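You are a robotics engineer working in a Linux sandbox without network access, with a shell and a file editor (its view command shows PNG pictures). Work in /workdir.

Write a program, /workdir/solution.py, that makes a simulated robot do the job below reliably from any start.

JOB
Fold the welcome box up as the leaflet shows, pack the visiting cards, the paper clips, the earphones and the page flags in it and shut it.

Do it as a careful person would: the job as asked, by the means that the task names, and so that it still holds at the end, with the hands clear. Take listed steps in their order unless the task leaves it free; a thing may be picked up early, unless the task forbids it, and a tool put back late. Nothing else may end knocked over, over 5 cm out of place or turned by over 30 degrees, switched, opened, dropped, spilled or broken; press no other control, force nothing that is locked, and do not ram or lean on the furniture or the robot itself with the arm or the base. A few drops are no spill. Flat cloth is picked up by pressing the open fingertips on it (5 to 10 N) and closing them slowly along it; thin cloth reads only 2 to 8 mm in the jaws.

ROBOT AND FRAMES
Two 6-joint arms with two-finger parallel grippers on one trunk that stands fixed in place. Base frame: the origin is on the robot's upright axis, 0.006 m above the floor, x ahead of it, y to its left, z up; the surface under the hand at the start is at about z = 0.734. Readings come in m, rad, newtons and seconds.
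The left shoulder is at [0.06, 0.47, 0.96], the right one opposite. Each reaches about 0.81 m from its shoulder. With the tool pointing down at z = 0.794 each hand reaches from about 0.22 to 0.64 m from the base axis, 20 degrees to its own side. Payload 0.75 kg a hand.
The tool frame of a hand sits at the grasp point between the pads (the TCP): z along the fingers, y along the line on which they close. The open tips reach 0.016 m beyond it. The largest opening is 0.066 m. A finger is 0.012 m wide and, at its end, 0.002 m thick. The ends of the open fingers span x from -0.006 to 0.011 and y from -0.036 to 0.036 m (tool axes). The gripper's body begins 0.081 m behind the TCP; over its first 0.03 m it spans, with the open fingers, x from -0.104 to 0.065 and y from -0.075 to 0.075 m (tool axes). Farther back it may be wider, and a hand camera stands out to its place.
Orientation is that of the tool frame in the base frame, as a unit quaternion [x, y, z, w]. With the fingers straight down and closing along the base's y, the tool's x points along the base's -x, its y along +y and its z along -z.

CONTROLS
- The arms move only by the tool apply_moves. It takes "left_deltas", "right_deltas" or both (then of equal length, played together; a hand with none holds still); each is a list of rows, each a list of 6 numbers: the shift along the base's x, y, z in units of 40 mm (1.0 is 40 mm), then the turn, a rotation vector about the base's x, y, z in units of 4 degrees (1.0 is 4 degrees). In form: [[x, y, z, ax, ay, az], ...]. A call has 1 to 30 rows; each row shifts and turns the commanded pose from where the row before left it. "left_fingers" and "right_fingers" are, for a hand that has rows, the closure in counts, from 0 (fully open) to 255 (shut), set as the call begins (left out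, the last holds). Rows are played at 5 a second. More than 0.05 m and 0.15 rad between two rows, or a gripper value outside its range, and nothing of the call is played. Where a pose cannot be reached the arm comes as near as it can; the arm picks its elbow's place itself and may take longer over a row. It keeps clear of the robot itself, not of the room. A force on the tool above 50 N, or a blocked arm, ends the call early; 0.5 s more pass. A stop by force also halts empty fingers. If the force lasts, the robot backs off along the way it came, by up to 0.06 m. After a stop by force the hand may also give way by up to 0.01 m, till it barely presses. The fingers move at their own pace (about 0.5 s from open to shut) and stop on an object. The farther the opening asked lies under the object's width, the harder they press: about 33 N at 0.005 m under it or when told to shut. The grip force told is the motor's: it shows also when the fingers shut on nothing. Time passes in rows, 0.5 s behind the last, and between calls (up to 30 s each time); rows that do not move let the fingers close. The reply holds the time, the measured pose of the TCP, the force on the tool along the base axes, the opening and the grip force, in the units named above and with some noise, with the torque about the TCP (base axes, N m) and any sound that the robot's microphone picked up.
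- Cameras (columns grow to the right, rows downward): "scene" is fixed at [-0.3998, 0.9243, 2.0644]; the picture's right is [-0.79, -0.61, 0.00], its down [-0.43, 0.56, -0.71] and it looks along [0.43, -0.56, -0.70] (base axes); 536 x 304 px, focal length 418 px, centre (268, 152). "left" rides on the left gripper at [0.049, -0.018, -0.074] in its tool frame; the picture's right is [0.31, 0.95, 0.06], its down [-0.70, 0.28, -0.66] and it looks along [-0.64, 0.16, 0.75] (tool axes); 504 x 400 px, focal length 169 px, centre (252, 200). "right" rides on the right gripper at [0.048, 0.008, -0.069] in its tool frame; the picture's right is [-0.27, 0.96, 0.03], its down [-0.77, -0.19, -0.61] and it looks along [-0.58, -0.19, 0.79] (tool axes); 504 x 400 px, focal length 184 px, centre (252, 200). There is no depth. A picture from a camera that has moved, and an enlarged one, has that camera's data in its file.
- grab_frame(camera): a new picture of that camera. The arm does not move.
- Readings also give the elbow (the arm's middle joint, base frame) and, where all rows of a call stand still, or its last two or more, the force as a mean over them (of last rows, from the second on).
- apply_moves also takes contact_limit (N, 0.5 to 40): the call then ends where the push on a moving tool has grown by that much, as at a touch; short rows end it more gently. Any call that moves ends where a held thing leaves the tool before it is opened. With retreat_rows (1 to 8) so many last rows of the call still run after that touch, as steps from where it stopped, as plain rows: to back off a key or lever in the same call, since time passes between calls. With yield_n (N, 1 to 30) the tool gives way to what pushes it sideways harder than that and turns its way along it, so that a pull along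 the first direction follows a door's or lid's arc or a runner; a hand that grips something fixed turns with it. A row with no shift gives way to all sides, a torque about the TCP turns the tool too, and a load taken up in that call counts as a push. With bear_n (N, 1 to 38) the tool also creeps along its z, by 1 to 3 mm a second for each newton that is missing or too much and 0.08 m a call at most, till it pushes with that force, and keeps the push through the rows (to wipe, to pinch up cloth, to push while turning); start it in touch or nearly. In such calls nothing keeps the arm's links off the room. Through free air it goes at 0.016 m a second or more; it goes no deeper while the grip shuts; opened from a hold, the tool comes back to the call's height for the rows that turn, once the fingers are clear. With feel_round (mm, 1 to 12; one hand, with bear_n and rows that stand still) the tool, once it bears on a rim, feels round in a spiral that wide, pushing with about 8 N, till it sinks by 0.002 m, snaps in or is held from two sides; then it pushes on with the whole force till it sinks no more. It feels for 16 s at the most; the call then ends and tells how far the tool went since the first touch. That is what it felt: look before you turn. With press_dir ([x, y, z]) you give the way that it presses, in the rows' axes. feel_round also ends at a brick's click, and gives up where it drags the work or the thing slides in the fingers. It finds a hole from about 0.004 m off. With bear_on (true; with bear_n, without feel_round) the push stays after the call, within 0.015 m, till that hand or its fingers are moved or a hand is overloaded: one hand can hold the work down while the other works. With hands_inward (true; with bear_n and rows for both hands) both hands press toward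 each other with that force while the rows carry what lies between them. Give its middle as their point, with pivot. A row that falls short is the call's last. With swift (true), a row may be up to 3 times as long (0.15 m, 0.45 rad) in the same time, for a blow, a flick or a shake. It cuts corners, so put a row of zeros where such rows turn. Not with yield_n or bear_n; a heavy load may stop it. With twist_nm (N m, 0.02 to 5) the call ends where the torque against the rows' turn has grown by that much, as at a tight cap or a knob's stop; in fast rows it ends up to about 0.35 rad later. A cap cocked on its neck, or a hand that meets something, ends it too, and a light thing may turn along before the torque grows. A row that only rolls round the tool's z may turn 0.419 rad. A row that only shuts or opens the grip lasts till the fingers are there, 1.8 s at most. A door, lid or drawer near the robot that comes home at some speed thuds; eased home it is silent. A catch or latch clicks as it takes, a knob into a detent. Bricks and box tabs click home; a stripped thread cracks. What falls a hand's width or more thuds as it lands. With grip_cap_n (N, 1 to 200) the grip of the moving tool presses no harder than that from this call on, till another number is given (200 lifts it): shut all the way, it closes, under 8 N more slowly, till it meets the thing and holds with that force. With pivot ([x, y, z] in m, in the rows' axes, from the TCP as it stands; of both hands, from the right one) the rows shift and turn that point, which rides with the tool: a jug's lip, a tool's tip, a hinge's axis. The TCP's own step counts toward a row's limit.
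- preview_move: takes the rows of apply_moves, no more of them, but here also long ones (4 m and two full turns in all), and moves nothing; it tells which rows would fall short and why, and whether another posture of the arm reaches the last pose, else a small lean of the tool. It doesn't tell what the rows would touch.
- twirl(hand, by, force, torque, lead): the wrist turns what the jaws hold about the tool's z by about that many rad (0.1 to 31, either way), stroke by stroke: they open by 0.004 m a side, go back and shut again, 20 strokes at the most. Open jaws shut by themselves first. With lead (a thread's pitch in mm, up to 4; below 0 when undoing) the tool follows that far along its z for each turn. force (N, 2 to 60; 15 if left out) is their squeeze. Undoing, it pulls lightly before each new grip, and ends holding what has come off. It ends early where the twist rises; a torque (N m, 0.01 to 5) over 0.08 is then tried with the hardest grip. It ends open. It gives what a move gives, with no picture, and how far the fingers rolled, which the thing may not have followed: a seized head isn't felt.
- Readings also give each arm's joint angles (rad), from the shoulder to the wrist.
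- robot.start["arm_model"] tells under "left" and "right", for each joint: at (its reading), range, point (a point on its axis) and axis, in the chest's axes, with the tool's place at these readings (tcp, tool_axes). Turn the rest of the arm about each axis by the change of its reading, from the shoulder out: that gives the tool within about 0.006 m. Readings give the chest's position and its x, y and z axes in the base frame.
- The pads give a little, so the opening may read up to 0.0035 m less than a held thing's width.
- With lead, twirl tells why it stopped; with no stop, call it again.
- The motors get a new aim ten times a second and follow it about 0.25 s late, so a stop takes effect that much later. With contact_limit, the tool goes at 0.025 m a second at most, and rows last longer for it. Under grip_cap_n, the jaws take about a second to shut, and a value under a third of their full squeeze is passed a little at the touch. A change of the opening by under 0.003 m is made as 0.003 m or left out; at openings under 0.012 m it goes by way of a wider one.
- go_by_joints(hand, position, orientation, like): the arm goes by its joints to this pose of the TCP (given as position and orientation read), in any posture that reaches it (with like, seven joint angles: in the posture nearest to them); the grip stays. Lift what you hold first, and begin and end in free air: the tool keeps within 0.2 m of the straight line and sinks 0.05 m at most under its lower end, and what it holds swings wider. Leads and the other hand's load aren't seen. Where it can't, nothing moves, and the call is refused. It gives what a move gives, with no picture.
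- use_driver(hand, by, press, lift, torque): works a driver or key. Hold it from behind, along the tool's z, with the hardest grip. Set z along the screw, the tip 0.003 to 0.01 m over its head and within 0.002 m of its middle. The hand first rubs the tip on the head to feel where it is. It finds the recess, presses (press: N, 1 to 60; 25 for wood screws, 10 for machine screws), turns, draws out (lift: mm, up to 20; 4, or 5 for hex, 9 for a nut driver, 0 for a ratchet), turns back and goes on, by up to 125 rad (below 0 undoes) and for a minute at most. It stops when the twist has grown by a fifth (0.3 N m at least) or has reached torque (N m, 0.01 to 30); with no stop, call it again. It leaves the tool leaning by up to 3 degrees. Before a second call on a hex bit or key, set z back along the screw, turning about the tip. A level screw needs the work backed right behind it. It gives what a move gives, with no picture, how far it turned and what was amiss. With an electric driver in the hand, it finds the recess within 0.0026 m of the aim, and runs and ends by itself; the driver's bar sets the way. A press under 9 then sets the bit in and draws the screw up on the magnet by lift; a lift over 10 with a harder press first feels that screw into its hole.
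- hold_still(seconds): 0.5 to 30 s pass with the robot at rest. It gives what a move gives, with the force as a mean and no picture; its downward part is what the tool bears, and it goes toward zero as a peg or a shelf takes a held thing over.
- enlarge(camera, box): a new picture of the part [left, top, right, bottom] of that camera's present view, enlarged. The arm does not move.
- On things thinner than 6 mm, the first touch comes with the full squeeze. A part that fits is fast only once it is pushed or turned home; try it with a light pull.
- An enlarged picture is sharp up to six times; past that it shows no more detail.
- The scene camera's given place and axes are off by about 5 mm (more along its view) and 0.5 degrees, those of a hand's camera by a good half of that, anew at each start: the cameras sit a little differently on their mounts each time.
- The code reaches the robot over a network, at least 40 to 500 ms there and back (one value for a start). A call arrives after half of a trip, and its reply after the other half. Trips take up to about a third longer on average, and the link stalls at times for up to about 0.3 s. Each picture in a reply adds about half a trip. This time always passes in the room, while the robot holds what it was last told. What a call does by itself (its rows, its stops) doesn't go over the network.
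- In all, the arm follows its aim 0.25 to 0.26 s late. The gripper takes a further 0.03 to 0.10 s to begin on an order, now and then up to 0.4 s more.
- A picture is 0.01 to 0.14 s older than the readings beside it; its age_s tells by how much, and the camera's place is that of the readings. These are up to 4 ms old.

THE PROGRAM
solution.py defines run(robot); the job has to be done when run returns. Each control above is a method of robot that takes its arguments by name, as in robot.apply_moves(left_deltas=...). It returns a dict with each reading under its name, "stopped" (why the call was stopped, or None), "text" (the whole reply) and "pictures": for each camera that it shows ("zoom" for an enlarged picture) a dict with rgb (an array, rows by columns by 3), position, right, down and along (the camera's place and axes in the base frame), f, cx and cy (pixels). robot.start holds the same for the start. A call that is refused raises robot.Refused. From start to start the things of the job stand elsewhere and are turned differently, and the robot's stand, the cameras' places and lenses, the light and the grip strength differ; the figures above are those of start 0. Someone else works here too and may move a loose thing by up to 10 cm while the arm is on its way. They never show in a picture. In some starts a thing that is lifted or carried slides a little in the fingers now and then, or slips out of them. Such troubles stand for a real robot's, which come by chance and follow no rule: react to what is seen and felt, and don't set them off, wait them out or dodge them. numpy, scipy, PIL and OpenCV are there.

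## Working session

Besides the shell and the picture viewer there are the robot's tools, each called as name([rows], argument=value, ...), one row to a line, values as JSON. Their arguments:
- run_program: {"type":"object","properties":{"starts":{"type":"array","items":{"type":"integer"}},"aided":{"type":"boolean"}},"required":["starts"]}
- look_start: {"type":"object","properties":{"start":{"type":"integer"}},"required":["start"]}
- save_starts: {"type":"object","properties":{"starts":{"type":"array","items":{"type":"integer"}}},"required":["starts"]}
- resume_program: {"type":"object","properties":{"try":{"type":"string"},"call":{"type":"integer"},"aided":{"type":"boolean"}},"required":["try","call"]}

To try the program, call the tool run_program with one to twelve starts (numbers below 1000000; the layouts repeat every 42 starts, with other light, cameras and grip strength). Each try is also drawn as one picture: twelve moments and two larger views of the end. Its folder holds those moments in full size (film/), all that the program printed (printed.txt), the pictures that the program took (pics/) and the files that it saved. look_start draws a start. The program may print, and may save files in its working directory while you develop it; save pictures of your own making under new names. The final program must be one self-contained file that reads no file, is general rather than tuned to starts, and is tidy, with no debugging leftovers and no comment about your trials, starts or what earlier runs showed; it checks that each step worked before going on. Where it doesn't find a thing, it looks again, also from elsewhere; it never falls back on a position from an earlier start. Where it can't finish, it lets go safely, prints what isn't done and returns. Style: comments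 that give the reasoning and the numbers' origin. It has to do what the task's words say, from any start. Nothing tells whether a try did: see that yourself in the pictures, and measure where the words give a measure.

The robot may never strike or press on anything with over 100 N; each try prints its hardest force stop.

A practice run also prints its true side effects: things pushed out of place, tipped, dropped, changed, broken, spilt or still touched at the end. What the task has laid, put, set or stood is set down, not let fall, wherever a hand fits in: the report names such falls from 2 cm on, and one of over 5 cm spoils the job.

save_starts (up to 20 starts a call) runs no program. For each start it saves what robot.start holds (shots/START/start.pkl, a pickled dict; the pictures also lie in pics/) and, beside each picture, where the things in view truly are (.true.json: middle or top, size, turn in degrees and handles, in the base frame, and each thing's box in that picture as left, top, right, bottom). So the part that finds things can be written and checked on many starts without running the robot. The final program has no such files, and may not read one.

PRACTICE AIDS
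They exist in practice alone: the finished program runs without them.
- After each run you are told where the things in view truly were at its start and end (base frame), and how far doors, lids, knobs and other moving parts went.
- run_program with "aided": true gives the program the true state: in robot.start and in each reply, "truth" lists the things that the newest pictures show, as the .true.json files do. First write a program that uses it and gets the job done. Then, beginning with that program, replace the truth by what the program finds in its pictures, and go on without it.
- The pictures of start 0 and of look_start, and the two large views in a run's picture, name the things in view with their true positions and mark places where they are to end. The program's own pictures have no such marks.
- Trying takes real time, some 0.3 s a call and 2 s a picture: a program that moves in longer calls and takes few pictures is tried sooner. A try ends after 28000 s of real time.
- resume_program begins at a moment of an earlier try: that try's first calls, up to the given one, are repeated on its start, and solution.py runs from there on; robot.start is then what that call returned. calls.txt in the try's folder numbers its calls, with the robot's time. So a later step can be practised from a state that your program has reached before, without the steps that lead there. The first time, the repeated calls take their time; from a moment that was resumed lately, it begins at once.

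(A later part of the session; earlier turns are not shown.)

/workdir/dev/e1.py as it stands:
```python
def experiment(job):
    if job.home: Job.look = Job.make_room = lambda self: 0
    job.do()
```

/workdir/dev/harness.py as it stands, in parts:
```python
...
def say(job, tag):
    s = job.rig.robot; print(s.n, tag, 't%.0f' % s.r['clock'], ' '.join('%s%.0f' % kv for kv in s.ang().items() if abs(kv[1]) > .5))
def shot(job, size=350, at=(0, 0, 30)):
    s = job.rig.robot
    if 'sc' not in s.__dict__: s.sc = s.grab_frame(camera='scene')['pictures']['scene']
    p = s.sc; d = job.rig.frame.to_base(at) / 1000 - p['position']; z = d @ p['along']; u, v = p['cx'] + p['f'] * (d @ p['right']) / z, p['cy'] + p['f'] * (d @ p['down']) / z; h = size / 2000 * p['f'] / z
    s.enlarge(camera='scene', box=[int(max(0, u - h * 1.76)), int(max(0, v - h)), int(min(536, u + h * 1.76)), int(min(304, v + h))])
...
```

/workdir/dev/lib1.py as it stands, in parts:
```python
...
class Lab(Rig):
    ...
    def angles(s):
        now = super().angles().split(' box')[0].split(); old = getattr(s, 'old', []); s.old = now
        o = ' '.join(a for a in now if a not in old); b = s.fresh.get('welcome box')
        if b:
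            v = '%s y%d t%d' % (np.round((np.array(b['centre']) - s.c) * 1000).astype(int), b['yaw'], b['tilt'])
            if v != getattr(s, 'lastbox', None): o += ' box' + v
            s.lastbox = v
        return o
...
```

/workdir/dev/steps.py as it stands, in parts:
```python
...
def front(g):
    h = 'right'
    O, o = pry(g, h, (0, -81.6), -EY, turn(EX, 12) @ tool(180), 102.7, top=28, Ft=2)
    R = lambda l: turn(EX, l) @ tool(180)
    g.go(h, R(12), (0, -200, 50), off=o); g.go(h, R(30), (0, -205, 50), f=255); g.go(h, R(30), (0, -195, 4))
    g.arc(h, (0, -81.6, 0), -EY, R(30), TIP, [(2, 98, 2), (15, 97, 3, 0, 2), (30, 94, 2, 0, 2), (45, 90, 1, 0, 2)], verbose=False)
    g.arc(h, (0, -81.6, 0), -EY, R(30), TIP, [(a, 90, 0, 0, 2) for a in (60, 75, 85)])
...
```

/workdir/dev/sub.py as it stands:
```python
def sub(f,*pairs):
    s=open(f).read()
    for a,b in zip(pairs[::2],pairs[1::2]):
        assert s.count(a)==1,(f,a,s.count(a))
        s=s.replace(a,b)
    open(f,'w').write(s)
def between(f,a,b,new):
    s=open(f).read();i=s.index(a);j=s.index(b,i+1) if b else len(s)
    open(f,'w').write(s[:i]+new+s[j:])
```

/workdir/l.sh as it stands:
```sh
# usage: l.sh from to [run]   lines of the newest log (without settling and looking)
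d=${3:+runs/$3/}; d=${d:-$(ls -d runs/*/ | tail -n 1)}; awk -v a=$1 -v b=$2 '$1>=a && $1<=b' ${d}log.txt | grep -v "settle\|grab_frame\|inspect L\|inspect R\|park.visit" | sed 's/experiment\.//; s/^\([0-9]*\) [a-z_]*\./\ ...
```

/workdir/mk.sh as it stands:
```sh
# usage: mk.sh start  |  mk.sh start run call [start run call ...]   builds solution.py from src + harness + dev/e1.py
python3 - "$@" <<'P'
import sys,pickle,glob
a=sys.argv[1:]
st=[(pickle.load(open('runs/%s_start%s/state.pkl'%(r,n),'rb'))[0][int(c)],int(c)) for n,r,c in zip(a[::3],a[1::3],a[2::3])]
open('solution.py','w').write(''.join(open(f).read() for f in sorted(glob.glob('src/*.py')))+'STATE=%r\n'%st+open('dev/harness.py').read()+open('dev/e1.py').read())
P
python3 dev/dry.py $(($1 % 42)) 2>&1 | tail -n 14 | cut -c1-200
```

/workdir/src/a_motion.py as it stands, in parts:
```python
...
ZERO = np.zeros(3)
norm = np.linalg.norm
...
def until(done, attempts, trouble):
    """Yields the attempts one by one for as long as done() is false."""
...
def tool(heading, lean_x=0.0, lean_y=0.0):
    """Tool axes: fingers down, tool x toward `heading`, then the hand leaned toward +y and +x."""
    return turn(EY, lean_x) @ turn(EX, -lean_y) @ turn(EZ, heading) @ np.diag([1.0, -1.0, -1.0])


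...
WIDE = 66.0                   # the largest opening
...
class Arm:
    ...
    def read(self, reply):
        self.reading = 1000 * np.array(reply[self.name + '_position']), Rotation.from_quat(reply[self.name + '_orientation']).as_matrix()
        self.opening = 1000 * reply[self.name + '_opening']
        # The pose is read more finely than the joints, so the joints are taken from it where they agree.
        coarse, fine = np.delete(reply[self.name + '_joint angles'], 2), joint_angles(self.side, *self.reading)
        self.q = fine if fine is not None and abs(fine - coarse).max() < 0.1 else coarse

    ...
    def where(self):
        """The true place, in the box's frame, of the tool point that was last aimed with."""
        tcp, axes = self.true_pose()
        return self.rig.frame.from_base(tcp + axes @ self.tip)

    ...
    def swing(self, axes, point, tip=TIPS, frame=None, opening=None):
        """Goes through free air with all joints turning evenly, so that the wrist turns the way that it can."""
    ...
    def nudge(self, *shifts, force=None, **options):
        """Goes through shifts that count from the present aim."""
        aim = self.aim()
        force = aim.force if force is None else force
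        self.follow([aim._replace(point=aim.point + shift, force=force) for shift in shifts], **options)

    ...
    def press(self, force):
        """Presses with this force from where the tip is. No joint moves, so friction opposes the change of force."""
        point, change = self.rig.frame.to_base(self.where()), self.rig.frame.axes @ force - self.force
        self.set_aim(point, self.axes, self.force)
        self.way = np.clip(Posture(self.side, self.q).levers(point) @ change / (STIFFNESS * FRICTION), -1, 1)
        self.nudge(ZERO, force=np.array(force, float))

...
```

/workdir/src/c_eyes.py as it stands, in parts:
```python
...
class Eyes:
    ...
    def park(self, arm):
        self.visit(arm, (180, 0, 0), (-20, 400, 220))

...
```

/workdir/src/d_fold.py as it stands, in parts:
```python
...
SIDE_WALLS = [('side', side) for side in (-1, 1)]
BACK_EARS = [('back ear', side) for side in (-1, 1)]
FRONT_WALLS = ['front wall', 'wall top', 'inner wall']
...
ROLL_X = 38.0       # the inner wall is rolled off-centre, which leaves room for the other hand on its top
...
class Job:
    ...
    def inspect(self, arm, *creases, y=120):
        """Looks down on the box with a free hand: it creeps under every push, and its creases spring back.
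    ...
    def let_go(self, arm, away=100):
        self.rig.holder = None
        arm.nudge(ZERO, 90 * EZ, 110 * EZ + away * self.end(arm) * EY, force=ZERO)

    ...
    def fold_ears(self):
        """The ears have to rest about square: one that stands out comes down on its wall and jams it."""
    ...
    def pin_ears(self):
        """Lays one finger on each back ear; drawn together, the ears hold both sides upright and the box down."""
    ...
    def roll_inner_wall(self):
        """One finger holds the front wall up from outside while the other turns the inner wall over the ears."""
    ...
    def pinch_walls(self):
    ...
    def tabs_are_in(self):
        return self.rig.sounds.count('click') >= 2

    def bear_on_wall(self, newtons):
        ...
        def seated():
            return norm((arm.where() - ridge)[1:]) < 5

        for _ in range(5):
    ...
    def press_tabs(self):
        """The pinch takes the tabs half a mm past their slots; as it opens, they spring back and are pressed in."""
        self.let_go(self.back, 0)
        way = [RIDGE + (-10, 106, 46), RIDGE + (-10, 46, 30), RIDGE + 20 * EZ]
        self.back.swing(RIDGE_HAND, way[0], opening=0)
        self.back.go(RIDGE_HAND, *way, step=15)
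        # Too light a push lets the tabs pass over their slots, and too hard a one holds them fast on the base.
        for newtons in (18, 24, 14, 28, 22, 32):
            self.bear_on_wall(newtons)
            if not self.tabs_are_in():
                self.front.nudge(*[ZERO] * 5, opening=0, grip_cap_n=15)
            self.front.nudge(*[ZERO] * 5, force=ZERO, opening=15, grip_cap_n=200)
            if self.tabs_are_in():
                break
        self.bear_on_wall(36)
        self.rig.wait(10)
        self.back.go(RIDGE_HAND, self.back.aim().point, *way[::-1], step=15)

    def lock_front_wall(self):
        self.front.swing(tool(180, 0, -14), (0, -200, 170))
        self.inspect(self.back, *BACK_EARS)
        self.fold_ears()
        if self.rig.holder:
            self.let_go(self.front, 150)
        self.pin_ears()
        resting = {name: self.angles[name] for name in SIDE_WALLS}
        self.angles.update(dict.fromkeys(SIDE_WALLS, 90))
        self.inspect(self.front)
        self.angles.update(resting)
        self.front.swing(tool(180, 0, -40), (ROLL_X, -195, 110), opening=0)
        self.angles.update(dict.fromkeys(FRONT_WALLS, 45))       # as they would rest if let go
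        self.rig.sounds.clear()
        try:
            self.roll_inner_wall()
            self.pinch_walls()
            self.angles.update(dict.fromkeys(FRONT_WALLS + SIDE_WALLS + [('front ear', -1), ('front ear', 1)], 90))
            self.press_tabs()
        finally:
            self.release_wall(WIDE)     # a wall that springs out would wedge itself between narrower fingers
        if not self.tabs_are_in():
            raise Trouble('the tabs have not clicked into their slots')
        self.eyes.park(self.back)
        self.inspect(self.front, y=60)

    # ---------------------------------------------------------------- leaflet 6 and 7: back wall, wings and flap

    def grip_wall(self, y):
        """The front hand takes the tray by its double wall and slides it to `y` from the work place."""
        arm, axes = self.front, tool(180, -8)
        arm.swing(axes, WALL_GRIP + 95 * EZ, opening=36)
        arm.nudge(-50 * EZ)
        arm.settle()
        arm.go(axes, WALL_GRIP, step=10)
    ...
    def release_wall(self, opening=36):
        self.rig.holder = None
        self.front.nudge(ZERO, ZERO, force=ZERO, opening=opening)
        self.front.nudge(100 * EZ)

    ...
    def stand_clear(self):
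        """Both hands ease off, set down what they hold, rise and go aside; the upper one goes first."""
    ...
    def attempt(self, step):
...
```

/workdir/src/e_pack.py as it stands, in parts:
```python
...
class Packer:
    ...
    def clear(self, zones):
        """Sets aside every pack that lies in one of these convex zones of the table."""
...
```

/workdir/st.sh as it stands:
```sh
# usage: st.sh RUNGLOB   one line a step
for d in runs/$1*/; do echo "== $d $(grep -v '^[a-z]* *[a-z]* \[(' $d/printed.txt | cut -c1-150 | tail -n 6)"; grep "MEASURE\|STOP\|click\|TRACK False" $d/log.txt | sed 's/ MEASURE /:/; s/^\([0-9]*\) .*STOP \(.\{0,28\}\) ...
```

```bash
cd /workdir && grep -h " click\| thud\| crack" runs/07[5-8]_start*/log.txt | awk '{print $2, $(NF-1), $NF}' | sort | uniq -c
for f in runs/07[5-8]_start*/log.txt; do echo "$(echo $f | cut -c6-16) $(grep "bear_on_wall.press\|press_tabs [LR].* w[01]\|click" $f | head -9 | grep -v " w0.0" | awk '{printf "%s %s %s%s| ", substr($2,length($2)-3), $4, ($6 ~ /^f/ ? substr($6,length($6)-2):""), ($0 ~ /click/ ? " CLICK":"")}')"; done | cut -c1-260
```

```text
      1 TROUBLE their slots')
      1 attempt.stand_clear box-104,-81,-31 thud
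      2 bear_on_wall.press click click
     23 lock_front_wall.press_tabs click click
075_start10 ress -67,-75,54.0 -17| tabs 35,-77,5.2  CLICK| ress -69,-73,51.1 -34| 
075_start11 
075_start12 ress -67,-78,53.7 -17| tabs 35,-79,6.4 ,-8 CLICK| tabs 34,-79,5.2 | ress -68,-77,50.8 -34| 
075_start13 ress -66,-78,54.0 -17| tabs 35,-78,4.3 ,-8 CLICK| tabs 36,-77,3.6 | ress -67,-77,50.8 -34| 
075_start4/ ress -66,-75,51.7 -17| tabs 33,-78,2.9  CLICK| ress -66,-74,49.5 -34| 
075_start6/ ress -67,-76,53.4 -17| tabs 35,-78,2.7  CLICK| ress -67,-76,50.7 -34| 
075_start8/ ress -68,-77,53.9 -17| tabs 36,-79,8.3 ,-8 CLICK| tabs 33,-80,3.5 | ress -68,-76,51.5 -34| 
075_start9/ ress -69,-76,53.2 -17| tabs 28,-79,3.0  CLICK| ress -69,-74,51.2 -34| 
076_start9/ 
077_start0/ ress -67,-76,53.4 -17| tabs 38,-78,4.3  CLICK| ress -67,-76,51.4 -34| 
077_start11 ress -66,-77,56.1 -17| tabs 35,-79,3.2  CLICK| ress -67,-77,53.8 -34| 
077_start15 ress -67,-75,51.8 -17| tabs 34,-79,2.3  CLICK| ress -67,-75,50.3 -34| 
077_start17 ress -65,-76,53.9 -17| tabs 35,-79,5.2 | ress -67,-77,53.8 -23| tabs 35,-79,5.3 | tabs 35,-79,5.3 | ress -69,-77,53.7 -13| tabs 35,-79,5.3 | ress -70,-78,53.8 -27| 
077_start18 ress -65,-77,55.0 -17| tabs 36,-78,2.6  CLICK| ress -66,-76,52.9 -34| 
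077_start19 ress -65,-78,52.6 -17| tabs 33,-78,2.6  CLICK| ress -66,-78,50.4 -34| 
077_start2/ ress -66,-76,50.2 -17| tabs 37,-80,2.2  CLICK| ress -65,-77,50.4 -34| 
077_start9/ ress -66,-77,53.6 -17| tabs 34,-79,5.0  CLICK| ress -66,-77,51.6 -34| 
078_start11 ress -67,-77,55.5 -17| tabs 37,-79,5.3  CLICK| ress -67,-77,53.0 -34| 
078_start18 ress -65,-77,55.0 -17| tabs 36,-79,4.9 ,-8 CLICK| tabs 35,-79,2.7 | ress -66,-77,53.7 -17| tabs 37,-77,2.5 | ress -66,-77,52.6 -23| tabs 37,-77,2.6 | 
078_start3/ ress -66,-78,54.2 -17| tabs 37,-79,7.9 ,-8 CLICK| tabs 36,-80,2.3 | ress -66,-79,51.9 -34| 
078_start43 ress -66,-77,53.4 -17| tabs 36,-79,3.2  CLICK| ress -65,-77,50.6 -34| 
078_start46 ress -66,-76,52.1 -17| tabs 37,-79,4.5 ,-8 CLICK| tabs 37,-79,3.9 | ress -66,-77,49.9 -34| 
078_start47 ress -67,-77,52.3 -17| tabs 36,-80,1.7  CLICK| ress -68,-78,49.5 -34| ress -65,-77,48.2 -34| ress -65,-78,48.6 -34| ress -67,-79,49.2 -34| ress -70,-75,45.9 -34| 
078_start49 ress -67,-76,52.7 -17 CLICK| tabs 36,-79,2.9 | ress -69,-77,51.5 -34| 
078_start50 ress -66,-77,53.4 -17| tabs 29,-81,2.7 | ress -66,-77,52.6 -23| tabs 29,-80,2.7  CLICK| ress -66,-77,51.4 -34| 
078_start56 ress -67,-78,52.7 -17| tabs 34,-80,8.8 ,-8 CLICK| tabs 32,-82,3.4 | ress -67,-79,50.6 -34| 
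078_start58 ress -66,-76,52.1 -17| tabs 35,-78,4.1  CLICK| ress -67,-76,49.9 -34| 
```

```bash
cd /workdir && cat > /tmp/ed.py <<'EOF'
exec(open('dev/sub.py').read())
sub('src/d_fold.py', '''            return norm((arm.where() - ridge)[1:]) < 5
''', '''            _, y, z = arm.where()       # the wall is 52 mm high; a tip that has slid off sinks by 10 mm or more
            return abs(y - ridge[1]) < 5 and 45 < z < 60
''', '''            self.front.nudge(*[ZERO] * 5, force=ZERO, opening=15, grip_cap_n=200)
''', '''            self.front.press(ZERO)      # else the hand would strike the base as it opens
            self.front.nudge(*[ZERO] * 5, opening=15, grip_cap_n=200)
''')
between('src/d_fold.py', '    def lock_front_wall(self):', '    # ---------------------------------------------------------------- leaflet 6', '''    def roll_and_press(self):
        self.front.swing(tool(180, 0, -14), (0, -200, 170))
        self.inspect(self.back, *BACK_EARS)
        self.fold_ears()
        if self.rig.holder:
            self.let_go(self.front, 150)
        self.pin_ears()
        resting = {name: self.angles[name] for name in SIDE_WALLS}
        self.angles.update(dict.fromkeys(SIDE_WALLS, 90))
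        self.inspect(self.front)
        self.angles.update(resting)
        self.front.swing(tool(180, 0, -40), (ROLL_X, -195, 110), opening=0)
        self.angles.update(dict.fromkeys(FRONT_WALLS, 45))       # as they would rest if let go
        self.rig.sounds.clear()
        try:
            self.roll_inner_wall()
            self.pinch_walls()
            self.press_tabs()
        finally:
            if self.tabs_are_in():
                self.angles.update(dict.fromkeys(FRONT_WALLS + SIDE_WALLS + [('front ear', -1), ('front ear', 1)], 90))
            self.release_wall(WIDE)     # a wall that springs out would wedge itself between narrower fingers

    def lock_front_wall(self):
        for _ in until(self.tabs_are_in, [1], 'the tabs have not clicked into their slots'):
            self.roll_and_press()
        self.eyes.park(self.back)
        self.inspect(self.front, y=60)

''')
open('dev/e1.py','w').write('''def experiment(job):
    job.rig.sounds.clear()
    job.angles.update(dict.fromkeys(FRONT_WALLS, 45))
    job.release_wall(WIDE); job.stand_clear(); say(job, 'released'); print(dict(job.angles)); shot(job)
    job.inspect(job.front, y=60)
    job.attempt(job.lock_front_wall); say(job, 'end'); shot(job)
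''')
EOF
python3 /tmp/ed.py; sh l.sh 328 342 078_start18; sh mk.sh 47 078 393 18 078 338
```

```text
328 push_wall_upright R 35,-127,69.2 e-3,3,2 f0,2,0 F-1,-1,-2 w33.1 
329 push_wall_upright R 36,-113,73.2 e-2,2,1 f0,2,0 F6,2,-2 w49.9 RF89 FW57 
330 push_wall_upright R 36,-94,77.5 e-2,1,1 f0,2,0 F6,3,-4 w49.9 FW71 
331 push_wall_upright R 37,-85,40.0 e-1,1,1 f0,3,0 F5,5,-3 RS91 LF90 RF90 FW87 WT32 IW2 
332 roll_inner_wall R 36,-52,79.3 e-2,3,-0 f0,4,-2 F1,2,2 w54.2 FW90 WT44 IW5 
333 roll_inner_wall R 35,-44,66.6 e-3,3,-1 f0,3,-3 F3,3,1 w51.3 WT60 IW9 
334 insist R 35,-44,67.0 e-3,3,-1 f0,1,-1 F0,2,0 WT59 
335 roll_inner_wall R 36,-43,57.6 e-2,1,2 f0,2,-3 F7,7,-6 w48.4 WT70 IW13 
336 roll_inner_wall R 37,-42,47.0 e-1,2,4 f0,1,-3 F8,7,-7 w45.5 WT73 IW29 
337 insist R 37,-42,45.1 e-1,2,2 f0,1,-5 F5,6,-7 IW31 
338 roll_inner_wall R 37,-46,34.7 e-1,3,3 f0,0,-2 F3,2,-1 w39.7 LS90 RS90 LB98 RB95 WT78 IW43 STOP stopped in row 3 (right hand): the held thing left the tool; the comma
339 roll_inner_wall R 37,-47,32.3 e-1,3,0 f0,0,-2 F5,5,-6 w39.7 LS92 RS92 LB97 WT79 IW46 
340 roll_inner_wall R 37,-51,26.9 e-1,4,2 f0,0,-2 F2,3,-1 w33.1 LS90 RS91 LB98 RB96 WT89 IW48 STOP stopped in row 2 (right hand): the held thing left the tool; the comma
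341 roll_inner_wall R 37,-52,26.2 e-1,3,1 f0,0,-2 F4,4,-5 w33.1 LS92 LB97 RB95 FW89 
342 insist R 37,-52,25.4 e-1,3,0 f0,-2,-2 F1,1,-4 WT90 IW49 
WARN 106 fold_sides.fold hands 8 table 15 platform 95 [-64, 55, 32] [0, -52, 3]Traceback (most recent call last):
  File "<stdin>", line 3, in <module>
KeyError: 338
```

resume_program(try="078_start47", call=393, aided=true)

```text
start 47: the program crashed; ended at 834 s after 0 calls; force stops 0; side effects: welcome front is still touched; welcome inner is still touched; welcome right back ear is still touched; welcome left back ear is still touched; picture: runs/079_start47/film.png
truly, at the start (base frame, m): welcome box middle [0.331, -0.079, 0.738], turned 9.0 degrees; visiting cards middle [0.397, 0.297, 0.746], turned -75.0 degrees; welcome box inside top [0.331, -0.077, 0.739], turned 9.0 degrees; paper clips middle [0.385, 0.443, 0.746], turned 97.0 degrees; earphones middle [0.392, -0.354, 0.748], turned -80.0 degrees; page flags middle [0.495, -0.264, 0.746], turned 5.0 degrees; welcome box front wall middle [0.348, -0.184, 0.738], turned to -0.0 degrees (shut 90.0, open 0.0); welcome box wall top middle [0.352, -0.212, 0.738], turned to -0.0 degrees (shut 90.0, open 0.0); welcome box left side middle [0.221, -0.097, 0.738], turned to -0.0 degrees (shut 90.0, open 0.0); welcome box left front ear middle [0.238, -0.203, 0.738], turned to -0.0 degrees (shut 90.0, open 0.0); welcome box inner wall middle [0.357, -0.239, 0.738], turned to 0.0 degrees (shut 90.0, open 0.0); welcome box right side middle [0.441, -0.061, 0.738], turned to 0.0 degrees (shut 90.0, open 0.0); welcome box lid middle [0.298, 0.125, 0.738], turned to 0.0 degrees (shut 90.0, open 0.0); welcome box right front ear middle [0.458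, -0.168, 0.738], turned to -0.0 degrees (shut 90.0, open 0.0); welcome box lid flap middle [0.283, 0.221, 0.738], turned to 0.0 degrees (shut 90.0, open 0.0); welcome box back wall middle [0.314, 0.026, 0.738], turned to -0.0 degrees (shut 90.0, open 0.0)
truly, at the end (base frame, m): welcome box middle [0.395, -0.002, 0.738], turned 3.0 degrees; visiting cards middle [0.557, 0.348, 0.746], turned 180.0 degrees; welcome box inside top [0.395, 0.0, 0.739], turned 3.0 degrees; paper clips middle [0.385, 0.443, 0.746], turned 97.0 degrees; earphones middle [0.392, -0.354, 0.748], turned -80.0 degrees; page flags middle [0.491, -0.352, 0.746], turned -90.0 degrees; welcome box right front ear middle [0.456, -0.077, 0.761], turned to 89.6 degrees (shut 90.0, open 0.0); welcome box inner wall middle [0.4, -0.077, 0.765], turned to 110.7 degrees (shut 90.0, open 0.0); welcome box front wall middle [0.4, -0.083, 0.763], turned to 90.0 degrees (shut 90.0, open 0.0); welcome box wall top middle [0.4, -0.08, 0.788], turned to 69.4 degrees (shut 90.0, open 0.0); welcome box right back ear middle [0.449, 0.081, 0.761], turned to 86.5 degrees (shut 90.0, open 0.0); welcome box left back ear middle [0.333, 0.073, 0.761], turned to 90.8 degrees (shut 90.0, open 0.0); welcome box back wall middle [0.389, 0.104, 0.738], turned to 0.1 degrees (shut 90.0, open 0.0); welcome box right side middle [0.481, 0.003, 0.763], turned to 91.8 degrees (shut 90.0, open 0.0); welcome box left side middle [0.31, -0.007, 0.763], turned to 91.8 degrees (shut 90.0, open 0.0); welcome box lid middle [0.383, 0.205, 0.738], turned to -0.1 degrees (shut 90.0, open 0.0)
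truly, parts that move: welcome box front wall turns from 90 (shut) to 0 (open) degrees: -0 at the start, -0 to 94.5 on the way, 90 at the end; welcome box wall top turns from 90 (shut) to 0 (open) degrees: -0 at the start, -0 to 97.8 on the way, 69.4 at the end; welcome box left side turns from 90 (shut) to 0 (open) degrees: -0 at the start, -0 to 129.2 on the way, 91.8 at the end; welcome box left front ear turns from 90 (shut) to 0 (open) degrees: -0 at the start, -10.8 to 143.3 on the way, 89.6 at the end; welcome box inner wall turns from 90 (shut) to 0 (open) degrees: 0 at the start, -0.3 to 110.7 on the way, 110.7 at the end; welcome box right side turns from 90 (shut) to 0 (open) degrees: 0 at the start, 0 to 129.8 on the way, 91.8 at the end; welcome box lid turns from 90 (shut) to 0 (open) degrees: 0 at the start, -0.1 to 0 on the way, -0.1 at the end; welcome box right front ear turns from 90 (shut) to 0 (open) degrees: -0 at the start, -3.5 to 145 on the way, 89.6 at the end
Traceback (most recent call last):
  File "solution.py", line 1976, in run
    else: job = Job(Rig(s)); CALL = 0
                    ~~~^^^
  File "solution.py", line 381, in __init__
    self.arms = Arm(self, 'left', 1), Arm(self, 'right', -1)
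                ~~~^^^^^^^^^^^^^^^^^
  File "solution.py", line 178, in __init__
    (tcp, axes), camera = self.reading, camera_pose(rig.robot.start['pictures'][name])
                                                    ~~~~~~~~~~~~~~~~~~~~~~~~~~~^^^^^^
KeyError: 'left'
```

resume_program(try="078_start18", call=338, aided=true)

```text
start 18: the program crashed; ended at 762 s after 0 calls; force stops 0; side effects: welcome inner is still touched; welcome right back ear is still touched; welcome left back ear is still touched; picture: runs/080_start18/film.png
truly, at the start (base frame, m): welcome box middle [0.464, -0.153, 0.736], turned 11.0 degrees; visiting cards middle [0.482, 0.301, 0.744], turned -64.0 degrees; welcome box inside top [0.464, -0.152, 0.738], turned 11.0 degrees; paper clips middle [0.638, -0.398, 0.745], turned -58.0 degrees; earphones middle [0.315, -0.327, 0.746], turned 71.0 degrees; page flags middle [0.605, 0.203, 0.744], turned 134.0 degrees; welcome box left front ear middle [0.376, -0.28, 0.736], turned to -0.0 degrees (shut 90.0, open 0.0); welcome box left side middle [0.355, -0.175, 0.736], turned to 0.0 degrees (shut 90.0, open 0.0); welcome box front wall middle [0.485, -0.258, 0.736], turned to -0.0 degrees (shut 90.0, open 0.0); welcome box wall top middle [0.491, -0.285, 0.736], turned to -0.0 degrees (shut 90.0, open 0.0); welcome box left lid wing middle [0.325, 0.033, 0.736], turned to 0.0 degrees (shut 90.0, open 0.0); welcome box inner wall middle [0.496, -0.312, 0.736], turned to 0.0 degrees (shut 90.0, open 0.0); welcome box lid middle [0.424, 0.05, 0.736], turned to 0.0 degrees (shut 90.0, open 0.0); welcome box lid flap middle [0.406, 0.144, 0.736], turned to 0.0 degrees (shut 90.0, open 0.0); welcome box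 left back ear middle [0.335, -0.071, 0.736], turned to 0.0 degrees (shut 90.0, open 0.0); welcome box back wall middle [0.444, -0.049, 0.736], turned to -0.0 degrees (shut 90.0, open 0.0)
truly, at the end (base frame, m): welcome box middle [0.404, 0.0, 0.736], turned 1.0 degrees; visiting cards middle [0.581, 0.347, 0.744], turned 90.0 degrees; welcome box inside top [0.404, 0.002, 0.738], turned 1.0 degrees; paper clips middle [0.638, -0.398, 0.745], turned -58.0 degrees; earphones middle [0.315, -0.327, 0.746], turned 71.0 degrees; page flags middle [0.605, 0.203, 0.744], turned 134.0 degrees; welcome box wall top middle [0.406, -0.078, 0.786], turned to 78.1 degrees (shut 90.0, open 0.0); welcome box inner wall middle [0.405, -0.054, 0.774], turned to 43.1 degrees (shut 90.0, open 0.0); welcome box front wall middle [0.406, -0.081, 0.761], turned to 89.9 degrees (shut 90.0, open 0.0); welcome box left back ear middle [0.344, 0.074, 0.761], turned to 97.6 degrees (shut 90.0, open 0.0); welcome box right back ear middle [0.462, 0.077, 0.761], turned to 95.2 degrees (shut 90.0, open 0.0); welcome box back wall middle [0.402, 0.107, 0.737], turned to 0.0 degrees (shut 90.0, open 0.0); welcome box right side middle [0.491, 0.002, 0.761], turned to 90.3 degrees (shut 90.0, open 0.0); welcome box left side middle [0.318, -0.001, 0.761], turned to 90.3 degrees (shut 90.0, open 0.0); welcome box left front ear middle [0.349, -0.079, 0.761], turned to 89.6 degrees (shut 90.0, open 0.0); welcome box lid middle [0.4, 0.208, 0.737], turned to -0.0 degrees (shut 90.0, open 0.0)
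truly, parts that move: welcome box left front ear turns from 90 (shut) to 0 (open) degrees: -0 at the start, -23.6 to 143.6 on the way, 89.6 at the end; welcome box left side turns from 90 (shut) to 0 (open) degrees: 0 at the start, 0 to 132.8 on the way, 90.3 at the end; welcome box front wall turns from 90 (shut) to 0 (open) degrees: -0 at the start, -0 to 94.1 on the way, 89.9 at the end; welcome box wall top turns from 90 (shut) to 0 (open) degrees: -0 at the start, -0 to 78.1 on the way, 78.1 at the end; welcome box left lid wing turns from 90 (shut) to 0 (open) degrees: 0 at the start, 0 to 0.1 on the way, 0.1 at the end; welcome box inner wall turns from 90 (shut) to 0 (open) degrees: 0 at the start, -1.2 to 43.1 on the way, 43.1 at the end; welcome box lid turns from 90 (shut) to 0 (open) degrees: 0 at the start, -0.3 to 0 on the way, -0 at the end; welcome box lid flap turns from 90 (shut) to 0 (open) degrees: 0 at the start, 0 to 0 on the way, 0 at the end
Traceback (most recent call last):
  File "solution.py", line 1976, in run
    else: job = Job(Rig(s)); CALL = 0
                    ~~~^^^
  File "solution.py", line 381, in __init__
    self.arms = Arm(self, 'left', 1), Arm(self, 'right', -1)
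                ~~~^^^^^^^^^^^^^^^^^
  File "solution.py", line 178, in __init__
    (tcp, axes), camera = self.reading, camera_pose(rig.robot.start['pictures'][name])
                                                    ~~~~~~~~~~~~~~~~~~~~~~~~~~~^^^^^^
KeyError: 'left'
```

```bash
cd /workdir && grep -c "roll_and_press" src/d_fold.py && cat dev/e1.py && sh mk.sh 47 078 393 18 078 337 && grep -c "roll_and_press" solution.py && tail -5 solution.py | cut -c1-150; ls -d runs/08*
```

```text
2
def experiment(job):
    job.rig.sounds.clear()
    job.angles.update(dict.fromkeys(FRONT_WALLS, 45))
    job.release_wall(WIDE); job.stand_clear(); say(job, 'released'); print(dict(job.angles)); shot(job)
    job.inspect(job.front, y=60)
    job.attempt(job.lock_front_wall); say(job, 'end'); shot(job)
dry ok
2
    job.rig.sounds.clear()
    job.angles.update(dict.fromkeys(FRONT_WALLS, 45))
    job.release_wall(WIDE); job.stand_clear(); say(job, 'released'); print(dict(job.angles)); shot(job)
    job.inspect(job.front, y=60)
    job.attempt(job.lock_front_wall); say(job, 'end'); shot(job)
runs/080_start18
```

resume_program(try="078_start47", call=393, aided=true)

```text
start 47: the program ran to its end; ended at 989 s after 90 calls; force stops 0; side effects: none; picture: runs/081_start47/film.png
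truly, at the start (base frame, m): welcome box middle [0.331, -0.079, 0.738], turned 9.0 degrees; visiting cards middle [0.397, 0.297, 0.746], turned -75.0 degrees; welcome box inside top [0.331, -0.077, 0.739], turned 9.0 degrees; paper clips middle [0.385, 0.443, 0.746], turned 97.0 degrees; earphones middle [0.392, -0.354, 0.748], turned -80.0 degrees; page flags middle [0.495, -0.264, 0.746], turned 5.0 degrees; welcome box front wall middle [0.348, -0.184, 0.738], turned to -0.0 degrees (shut 90.0, open 0.0); welcome box wall top middle [0.352, -0.212, 0.738], turned to -0.0 degrees (shut 90.0, open 0.0); welcome box left side middle [0.221, -0.097, 0.738], turned to -0.0 degrees (shut 90.0, open 0.0); welcome box left front ear middle [0.238, -0.203, 0.738], turned to -0.0 degrees (shut 90.0, open 0.0); welcome box inner wall middle [0.357, -0.239, 0.738], turned to 0.0 degrees (shut 90.0, open 0.0); welcome box right side middle [0.441, -0.061, 0.738], turned to 0.0 degrees (shut 90.0, open 0.0); welcome box lid middle [0.298, 0.125, 0.738], turned to 0.0 degrees (shut 90.0, open 0.0); welcome box right front ear middle [0.458, -0.168, 0.738], turned to -0.0 degrees (shut 90.0, open 0.0); welcome box lid flap middle [0.283, 0.221, 0.738], turned to 0.0 degrees (shut 90.0, open 0.0); welcome box back wall middle [0.314, 0.026, 0.738], turned to -0.0 degrees (shut 90.0, open 0.0)
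truly, at the end (base frame, m): welcome box middle [0.396, 0.004, 0.738], turned 4.0 degrees; visiting cards middle [0.557, 0.348, 0.746], turned 180.0 degrees; welcome box inside top [0.396, 0.006, 0.739], turned 4.0 degrees; paper clips middle [0.385, 0.443, 0.746], turned 97.0 degrees; earphones middle [0.392, -0.354, 0.748], turned -80.0 degrees; page flags middle [0.491, -0.352, 0.746], turned -90.0 degrees; welcome box wall top middle [0.402, -0.074, 0.787], turned to 92.1 degrees (shut 90.0, open 0.0); welcome box right front ear middle [0.46, -0.07, 0.763], turned to 89.6 degrees (shut 90.0, open 0.0); welcome box inner wall middle [0.402, -0.07, 0.763], turned to 87.0 degrees (shut 90.0, open 0.0); welcome box front wall middle [0.403, -0.077, 0.763], turned to 89.4 degrees (shut 90.0, open 0.0); welcome box right side middle [0.483, 0.011, 0.763], turned to 89.6 degrees (shut 90.0, open 0.0); welcome box left front ear middle [0.345, -0.079, 0.763], turned to 89.6 degrees (shut 90.0, open 0.0); welcome box left side middle [0.31, -0.003, 0.763], turned to 89.6 degrees (shut 90.0, open 0.0); welcome box right back ear middle [0.449, 0.089, 0.763], turned to 86.3 degrees (shut 90.0, open 0.0); welcome box left back ear middle [0.331, 0.079, 0.763], turned to 87.3 degrees (shut 90.0, open 0.0); welcome box back wall middle [0.388, 0.11, 0.738], turned to -0.0 degrees (shut 90.0, open 0.0)
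truly, parts that move: welcome box front wall turns from 90 (shut) to 0 (open) degrees: -0 at the start, -0 to 90.4 on the way, 89.4 at the end; welcome box wall top turns from 90 (shut) to 0 (open) degrees: -0 at the start, -0 to 92.8 on the way, 92.1 at the end; welcome box left side turns from 90 (shut) to 0 (open) degrees: -0 at the start, -0 to 92.1 on the way, 89.6 at the end; welcome box left front ear turns from 90 (shut) to 0 (open) degrees: -0 at the start, -0 to 89.9 on the way, 89.6 at the end; welcome box inner wall turns from 90 (shut) to 0 (open) degrees: 0 at the start, 0 to 118.2 on the way, 87 at the end; welcome box right side turns from 90 (shut) to 0 (open) degrees: 0 at the start, 0 to 92 on the way, 89.6 at the end; welcome box lid turns from 90 (shut) to 0 (open) degrees: 0 at the start, -0.2 to 0 on the way, -0.2 at the end; welcome box right front ear turns from 90 (shut) to 0 (open) degrees: -0 at the start, -0 to 89.9 on the way, 89.6 at the end
405 released t856 LS81 RS80 LB87 RB86 FW54 WT53 IW55
{('side', -1): np.float64(74.0), ('side', 1): np.float64(74.0), ('back ear', -1): np.float64(86.0), ('back ear', 1): np.float64(86.0), ('front ear', -1): np.float64(84.0), ('front ear', 1): np.float64(84.0), 'front wall': 45, 'wall top': 45, 'inner wall': 45}
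482 end t987 LS90 RS90 LF90 RF90 LB87 RB86 FW89 WT92 IW87
```

resume_program(try="078_start18", call=337, aided=true)

```text
start 18: the program ran to its end; ended at 923 s after 100 calls; force stops 0; side effects: none; picture: runs/082_start18/film.png
truly, at the start (base frame, m): welcome box middle [0.464, -0.153, 0.736], turned 11.0 degrees; visiting cards middle [0.482, 0.301, 0.744], turned -64.0 degrees; welcome box inside top [0.464, -0.152, 0.738], turned 11.0 degrees; paper clips middle [0.638, -0.398, 0.745], turned -58.0 degrees; earphones middle [0.315, -0.327, 0.746], turned 71.0 degrees; page flags middle [0.605, 0.203, 0.744], turned 134.0 degrees; welcome box left front ear middle [0.376, -0.28, 0.736], turned to -0.0 degrees (shut 90.0, open 0.0); welcome box left side middle [0.355, -0.175, 0.736], turned to 0.0 degrees (shut 90.0, open 0.0); welcome box front wall middle [0.485, -0.258, 0.736], turned to -0.0 degrees (shut 90.0, open 0.0); welcome box wall top middle [0.491, -0.285, 0.736], turned to -0.0 degrees (shut 90.0, open 0.0); welcome box left lid wing middle [0.325, 0.033, 0.736], turned to 0.0 degrees (shut 90.0, open 0.0); welcome box inner wall middle [0.496, -0.312, 0.736], turned to 0.0 degrees (shut 90.0, open 0.0); welcome box lid middle [0.424, 0.05, 0.736], turned to 0.0 degrees (shut 90.0, open 0.0); welcome box lid flap middle [0.406, 0.144, 0.736], turned to 0.0 degrees (shut 90.0, open 0.0); welcome box left back ear middle [0.335, -0.071, 0.736], turned to 0.0 degrees (shut 90.0, open 0.0); welcome box back wall middle [0.444, -0.049, 0.736], turned to -0.0 degrees (shut 90.0, open 0.0)
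truly, at the end (base frame, m): welcome box middle [0.41, 0.012, 0.737], turned 4.0 degrees; visiting cards middle [0.581, 0.347, 0.744], turned 90.0 degrees; welcome box inside top [0.41, 0.013, 0.738], turned 4.0 degrees; paper clips middle [0.638, -0.398, 0.745], turned -58.0 degrees; earphones middle [0.315, -0.327, 0.746], turned 71.0 degrees; page flags middle [0.605, 0.203, 0.744], turned 134.0 degrees; welcome box wall top middle [0.416, -0.067, 0.785], turned to 93.4 degrees (shut 90.0, open 0.0); welcome box inner wall middle [0.416, -0.063, 0.761], turned to 85.8 degrees (shut 90.0, open 0.0); welcome box front wall middle [0.416, -0.07, 0.761], turned to 89.5 degrees (shut 90.0, open 0.0); welcome box right front ear middle [0.472, -0.062, 0.76], turned to 89.6 degrees (shut 90.0, open 0.0); welcome box left front ear middle [0.36, -0.071, 0.76], turned to 89.6 degrees (shut 90.0, open 0.0); welcome box right side middle [0.496, 0.018, 0.761], turned to 91.5 degrees (shut 90.0, open 0.0); welcome box left side middle [0.324, 0.005, 0.761], turned to 91.5 degrees (shut 90.0, open 0.0); welcome box right back ear middle [0.462, 0.095, 0.76], turned to 87.5 degrees (shut 90.0, open 0.0); fuse carrier middle [0.435, 0.411, 0.756], turned -154.0 degrees; welcome box left back ear middle [0.346, 0.087, 0.76], turned to 86.7 degrees (shut 90.0, open 0.0)
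truly, parts that move: welcome box left front ear turns from 90 (shut) to 0 (open) degrees: -0 at the start, -23.6 to 143.6 on the way, 89.6 at the end; welcome box left side turns from 90 (shut) to 0 (open) degrees: 0 at the start, 0 to 132.8 on the way, 91.5 at the end; welcome box front wall turns from 90 (shut) to 0 (open) degrees: -0 at the start, -0 to 94.1 on the way, 89.5 at the end; welcome box wall top turns from 90 (shut) to 0 (open) degrees: -0 at the start, -0 to 95 on the way, 93.4 at the end; welcome box left lid wing turns from 90 (shut) to 0 (open) degrees: 0 at the start, 0 to 0.1 on the way, 0.1 at the end; welcome box inner wall turns from 90 (shut) to 0 (open) degrees: 0 at the start, -1.2 to 111.2 on the way, 85.8 at the end; welcome box lid turns from 90 (shut) to 0 (open) degrees: 0 at the start, -0.3 to 0 on the way, -0 at the end; welcome box lid flap turns from 90 (shut) to 0 (open) degrees: 0 at the start, 0 to 0 on the way, 0 at the end
349 released t782 LS79 RS80 LF86 RF87 LB87 RB88 FW54 WT39 IW12
{('side', -1): np.float64(72.0), ('side', 1): np.float64(74.0), ('back ear', -1): np.float64(84.0), ('back ear', 1): np.float64(86.0), ('front ear', -1): np.float64(84.0), ('front ear', 1): np.float64(86.0), 'front wall': 45, 'wall top': 45, 'inner wall': 45}
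436 end t922 LS92 RS92 LF90 RF90 LB87 RB88 FW90 WT93 IW86
```

```bash
cd /workdir
grep -h "TRACK\|TROUBLE\|press_tabs R\|press_tabs.press\|bear_on_wall.press\|release_wall" runs/081_start47/log.txt runs/082_start18/log.txt | cut -c1-150; sh st.sh 078 | cut -c1-900 | grep -v "^Trouble\|^Not done"
```

```text
394 experiment.release_wall R 37,-79,10.3 e-1,-3,1 F3,3,2 w66.0 LS92 RS92 LB91 RB86 FW90 WT70 IW106 tab-71.8,3.3 box-6,-1,0 
395 experiment.release_wall R 40,-75,107.3 e2,1,-2 F0,-2,3 IW105 tab-71.5,3.4 
411 TRACK True err 6,7,0.3 at 400,6,3 t861
416 TRACK True err 6,0,0.5 at 400,-1,3 t869
432 TRACK True err 6,8,0.0 at 401,6,3 t895
469 bear_on_wall.press L -66,-76,52.2 e0,0,-0 f0,-6,-17 F-2,-2,-16 BW-1 tab-75.6,3.5 box-1,-1,1 tilt1 
470 roll_and_press.press_tabs R 37,-78,2.8 e1,0,-0 f0,0,-8 F6,6,-11 w8.6 WT68 IW112 tab-75.6,3.4 
471 press_tabs.press R 36,-78,4.1 e0,0,1 F7,6,4 WT70 IW110 tab-75.6,3.1 
472 roll_and_press.press_tabs R 36,-78,4.4 e0,0,2 F2,2,-0 w14.8 LS89 RS89 WT83 IW96 tab-74.4,1.8 box-2,-2,1 click click
473 bear_on_wall.press L -69,-78,49.5 e-1,-2,-1 f0,-11,-34 F-3,0,-26 FW89 WT91 IW89 BW-1 box-3,-4,1 tilt1 
476 roll_and_press.release_wall R 37,-78,4.4 e0,0,2 F-3,-2,0 w65.8  
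477 roll_and_press.release_wall R 36,-76,102.7 e0,1,-0 F0,-2,3  
482 TRACK True err 6,1,0.1 at 402,5,5 t987
338 experiment.release_wall R 36,-43,42.6 e-2,1,-1 F4,3,-4 w66.1 LS92 RS91 LF90 RF90 LB97 RB95 FW90 WT72 IW28 box0,-2,0 
339 experiment.release_wall R 36,-42,143.6 e-2,2,0 F0,0,4 RF88 FW54 WT39 IW12 
355 TRACK True err -3,6,-0.5 at 400,7,1 t788
360 TRACK True err -0,1,-0.0 at 403,2,1 t796
374 TRACK True err -0,8,-0.1 at 404,9,1 t819
423 bear_on_wall.press L -65,-76,52.1 e-1,-1,-1 f0,-6,-17 F-1,-5,-18 WT72 IW108 BW-1 tab-75.6,2.9 box8,-2,3 tilt1 
424 roll_and_press.press_tabs R 32,-78,3.2 e0,0,-1 f0,0,-8 F7,7,-10 w8.7 WT81 IW99 tab-75.6,1.9 box8,-2,3 click click
425 press_tabs.press R 32,-78,3.4 e0,0,0 F4,5,4 WT82 
426 roll_and_press.press_tabs R 34,-77,5.8 e2,2,3 F-5,-6,3 w14.8 WT84 IW96 box8,-3,3 
427 bear_on_wall.press L -66,-77,49.3 e-1,-1,-1 f0,-11,-34 F-2,-7,-29 WT95 IW86 box7,-3,3 
430 roll_and_press.release_wall R 33,-77,6.0 e1,2,3 F1,2,3 w66.1  
431 roll_and_press.release_wall R 31,-78,103.4 e-1,1,0 F0,0,3  
436 TRACK True err -1,1,-0.0 at 409,13,5 t922
== runs/078_start11/ The box is folded, packed and shut.
109:LS=18/11 134:RS=29/30 158:LS=74/78 174:RS=80/78 187:LS=76/74 187:LB=84/85 198:RS=72/73 198:RB=86/87 221:LS=76/74 221:LF=84/86 233:RS=72/73 233:RF=86/87 248:WT=9/8 263:WT=19/18 281:FW=51/54 286:LB=84/85 286:RB=86/87 316:STOP(stopped in row 3 (right hand) 343:click click 363:LB=82/85 363:RB=84/87 373:RB=90/92 383:LB=84/86 413:BW=40/90 LID=0/-0 457:RW=32/34 484:LW=14/12 511:RW=92/94 523:LW=88/92 538:FL=22/17 550:FL=66/71 589:BW=40/91 LID=1/0 602:BW=36/41 LID=5/0 808:BW=89/90 LID=94/92 
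== runs/078_start18/ Trouble: stopped in row 2 (right hand): the force on the tool passed its limit at 50 N (the readings are from after the stop); the commanded pose is n
148:LS=10/9 174:RS=28/28 198:LS=78/79 215:RS=82/79 227:LS=72/75 227:LB=84/87 240:RS=76/75 240:RB=86/88 262:LS=72/74 262:LF=84/86 273:RS=74/74 273:RF=86/87 288:WT=11/11 305:FW=55/54 310:LB=84/87 310:RB=86/88 338:STOP(stopped in row 3 (right hand) 340:STOP(stopped in row 2 (right hand) 363:click click 364:STOP(stopped in row 2 (right hand) 387:LB=82/87 387:RB=86/87 478 TROUBLE Trouble('the tabs have not clicked into their slots') 497:LB=82/86 497:RB=84/87 
== runs/078_start3/ The box is folded, packed and shut.
223:LS=10/11 253:RS=28/29 278:LS=80/78 294:RS=74/77 305:LS=74/73 305:LB=84/85 316:RS=72/73 316:RB=88/86 338:LS=74/73 338:LF=84/86 349:RS=72/73 349:RF=84/86 364:WT=14/14 380:FW=55/54 385:LB=84/85 385:RB=86/86 418:STOP(stopped in row 2 (right hand) 421:STOP(stopped in row 3 (right hand) 438:click click 461:LB=82/85 461:RB=84/86 471:RB=86/89 481:LB=84/87 514:BW=39/41 LID=2/-0 561:RW=30/31 591:LW=11/12 618:RW=92/92 630:LW=86/89 644:FL=18/12 656:FL=70/70 694:BW=40/90 LID=3/0 707:BW=40/41 LID=0/0 919:BW=86/87 LID=91/91 
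== runs/078_start43/ The box is folded, packed and shut.
218:LS=11/13 243:RS=27/26 265:LS=78/78 280:RS=76/79 291:LS=76/74 291:LB=84/86 302:RS=72/75 302:RB=86/87 323:LS=76/74 323:LF=84/86 334:RS=76/74 334:RF=84/87 348:WT=12/13 366:FW=54/54 371:LB=84/86 371:RB=86/86 401:STOP(stopped in row 2 (right hand) 433:click click 455:LB=84/86 455:RB=84/86 465:RB=86/89 475:LB=86/88 508:BW=39/41 LID=3/-0 553:RW=-1/0 568:RW=40/37 595:LW=9/10 609:LW=40/38 634:RW=90/92 647:LW=86/90 660:FL=26/24 672:FL=68/73 709:BW=40/90 LID=2/0 723:BW=37/41 LID=5/0 936:BW=84/87 LID=94/92 
== runs/078_start46/ The box is folded, packed and shut.
144:LS=14/13 171:RS=27/27 194:LS=80/79 209:RS=74/76 220:LS=76/74 220:LB=86/87 231:RS=70/73 231:RB=84/86 255:LS=74/74 255:LF=86/87 266:RS=74/73 266:RF=86/87 280:WT=11/11 297:FW=55/54 302:LB=86/87 302:RB=86/86 329:STOP(stopped in row 3 (right hand) 332:STOP(stopped in row 2 (right hand) 336:STOP(stopped in row 2 (right hand) 355:click click 377:LB=84/87 377:RB=86/86 389:RB=86/89 400:LB=88/90 430:BW=40/41 LID=2/-0 473:RW=26/28 498:LW=15/14 521:RW=90/91 535:LW=90/91 549:FL=19/15 561:FL=62/72 596:BW=35/42 LID=8/0 609:BW=35/41 LID=7/-0 819:BW=82/89 LID=96/93 
== runs/078_start47/ Trouble: the fingertips keep sliding off the front wall
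188:LS=13/15 215:RS=23/23 240:LS=80/77 256:RS=74/77 267:LS=72/72 267:LB=86/87 278:RS=72/73 278:RB=86/86 300:LS=74/72 300:LF=84/85 311:RS=74/73 311:RF=84/86 327:WT=11/12 346:FW=55/54 351:LB=86/87 351:RB=86/86 381:STOP(stopped in row 2 (right hand) 385:STOP(stopped in row 1 (right hand) 408:click click 462:LB=84/87 462:RB=84/86 529:STOP(stopped in row 2 (right hand) 553:LB=84/87 553:RB=84/86 
== runs/078_start49/ The box is folded, packed and shut.
207:RS=16/16 232:LS=23/23 255:RS=76/77 268:LS=74/76 279:RS=74/73 279:RB=84/87 291:LS=70/72 291:LB=82/86 313:RS=72/72 313:RF=86/86 327:LS=72/71 327:LF=86/86 343:WT=12/13 361:FW=53/54 366:RB=84/87 366:LB=82/86 408:STOP(stopped in row 2 (left hand)) 430:click click 454:RB=80/85 454:LB=80/84 466:LB=86/88 476:RB=84/88 506:BW=39/90 LID=2/-0 557:LW=24/27 585:RW=15/14 611:LW=88/89 625:RW=84/91 640:FL=18/12 654:FL=68/70 692:BW=39/90 LID=2/0 705:BW=37/41 LID=3/0 908:BW=85/87 LID=94/93 
== runs/078_start50/ The box is folded, packed and shut.
244:LS=15/15 269:RS=30/29 295:LS=78/79 310:RS=78/80 321:LS=74/74 321:LB=86/86 332:RS=74/76 332:RB=86/86 354:LS=74/74 354:LF=86/87 366:RS=74/75 366:RF=86/87 381:WT=16/14 399:FW=52/53 404:LB=84/86 404:RB=86/86 468:click click 490:LB=84/86 490:RB=86/86 501:RB=88/89 514:LB=86/88 548:BW=40/90 LID=1/-0 597:RW=35/34 623:LW=9/12 638:LW=39/38 664:RW=92/94 677:LW=88/90 692:FL=17/12 706:FL=68/72 745:BW=39/90 LID=2/0 760:BW=38/41 LID=1/0 969:BW=90/90 LID=94/92 
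== runs/078_start56/ The box is folded, packed and shut.
228:LS=13/14 255:RS=26/26 277:LS=80/77 293:RS=74/79 304:LS=74/72 304:LB=86/88 316:RS=72/74 316:RB=86/87 337:LS=74/73 337:LF=84/85 348:RS=74/74 348:RF=84/86 362:WT=9/9 376:WT=18/12 393:FW=49/55 398:LB=86/88 398:RB=86/86 453:click click 475:LB=84/88 475:RB=84/86 487:RB=86/87 499:LB=86/89 528:BW=39/40 LID=2/-0 574:RW=27/27 604:LW=9/10 622:LW=36/35 645:RW=90/92 657:LW=100/91 671:FL=18/13 684:FL=68/72 721:BW=39/90 LID=2/0 734:BW=39/41 LID=-1/0 946:BW=85/87 LID=93/91 
== runs/078_start58/ The box is folded, packed and shut.
105:LS=9/14 130:RS=27/27 156:LS=80/78 171:RS=76/78 182:LS=74/73 182:LB=86/87 193:RS=72/74 193:RB=86/86 214:LS=76/74 214:LF=86/87 225:RS=74/74 225:RF=84/86 241:WT=13/13 257:FW=56/54 262:LB=86/87 262:RB=86/86 322:click click 342:LB=84/87 342:RB=84/86 352:RB=88/89 362:LB=86/89 390:BW=39/41 LID=3/-0 434:RW=31/32 460:LW=15/13 485:RW=90/92 498:LW=102/91 512:FL=15/16 524:FL=64/73 560:BW=39/90 LID=1/0 573:BW=37/41 LID=3/0 776:BW=85/87 LID=92/91 
```

```bash
cd /workdir && cat dev/t24.py | head -30; ls dev; ls runs/081_start47/pics | head -12
```

```text
exec(open('dev/env.py').read())
src=open('src/c_eyes.py').read().replace("        if (scatter < 2.5)","        print(len(sightings),np.sort(scatter)[::-1][:8],'max err %.1f at %d'%(abs(x[4:]).max(),abs(x[4:]).argmax()%21),x[:4])\n        if (scatter < 2.5)").replace("            if fit.points > 60 and","            if not (fit.points > 60 and fit.share > .6): print('bad',views.index(view),fit.points,round(fit.share,2),end='; ')\n            if fit.points > 60 and")
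exec(src)
for run in sys.argv[1:]:
    R=records(run,'calibrate')
    for k in range(0,len(R),20):
        j=R[k+19]['job']; arms={a.name:a for a in j.rig.arms}; V=[View(r['pic'],j.eyes.white[r['cam']],arms[r['cam']]) for r in R[k:k+20]]; print(run,end=' ')
        try: j.eyes.fit_errors(V)
        except Trouble as t: print(t)
calfit.py
calmodel.py
calq.py
col.py
dry.py
e1.py
e2.py
e_cal.py
e_do.py
e_fr.py
e_shut.py
env.py
fr.py
geom.py
harness.py
lay.py
lib0.py
lib1.py
pk.py
steps.py
stiff.py
sub.py
t1.py
t10.py
t11.py
t12.py
t13.py
t14.py
t15.py
t16.py
t17.py
t18.py
t19.py
t2.py
t20.py
t21.py
t22.py
t23.py
t24.py
t3.py
t4.py
t5.py
t6.py
t7.py
t8.py
t9.py
util.py
458_scene.json
458_scene.png
459_zoom.json
459_zoom.png
461_right.json
461_right.png
463_right.json
463_right.png
466_left.json
466_left.png
468_left.json
468_left.png
```

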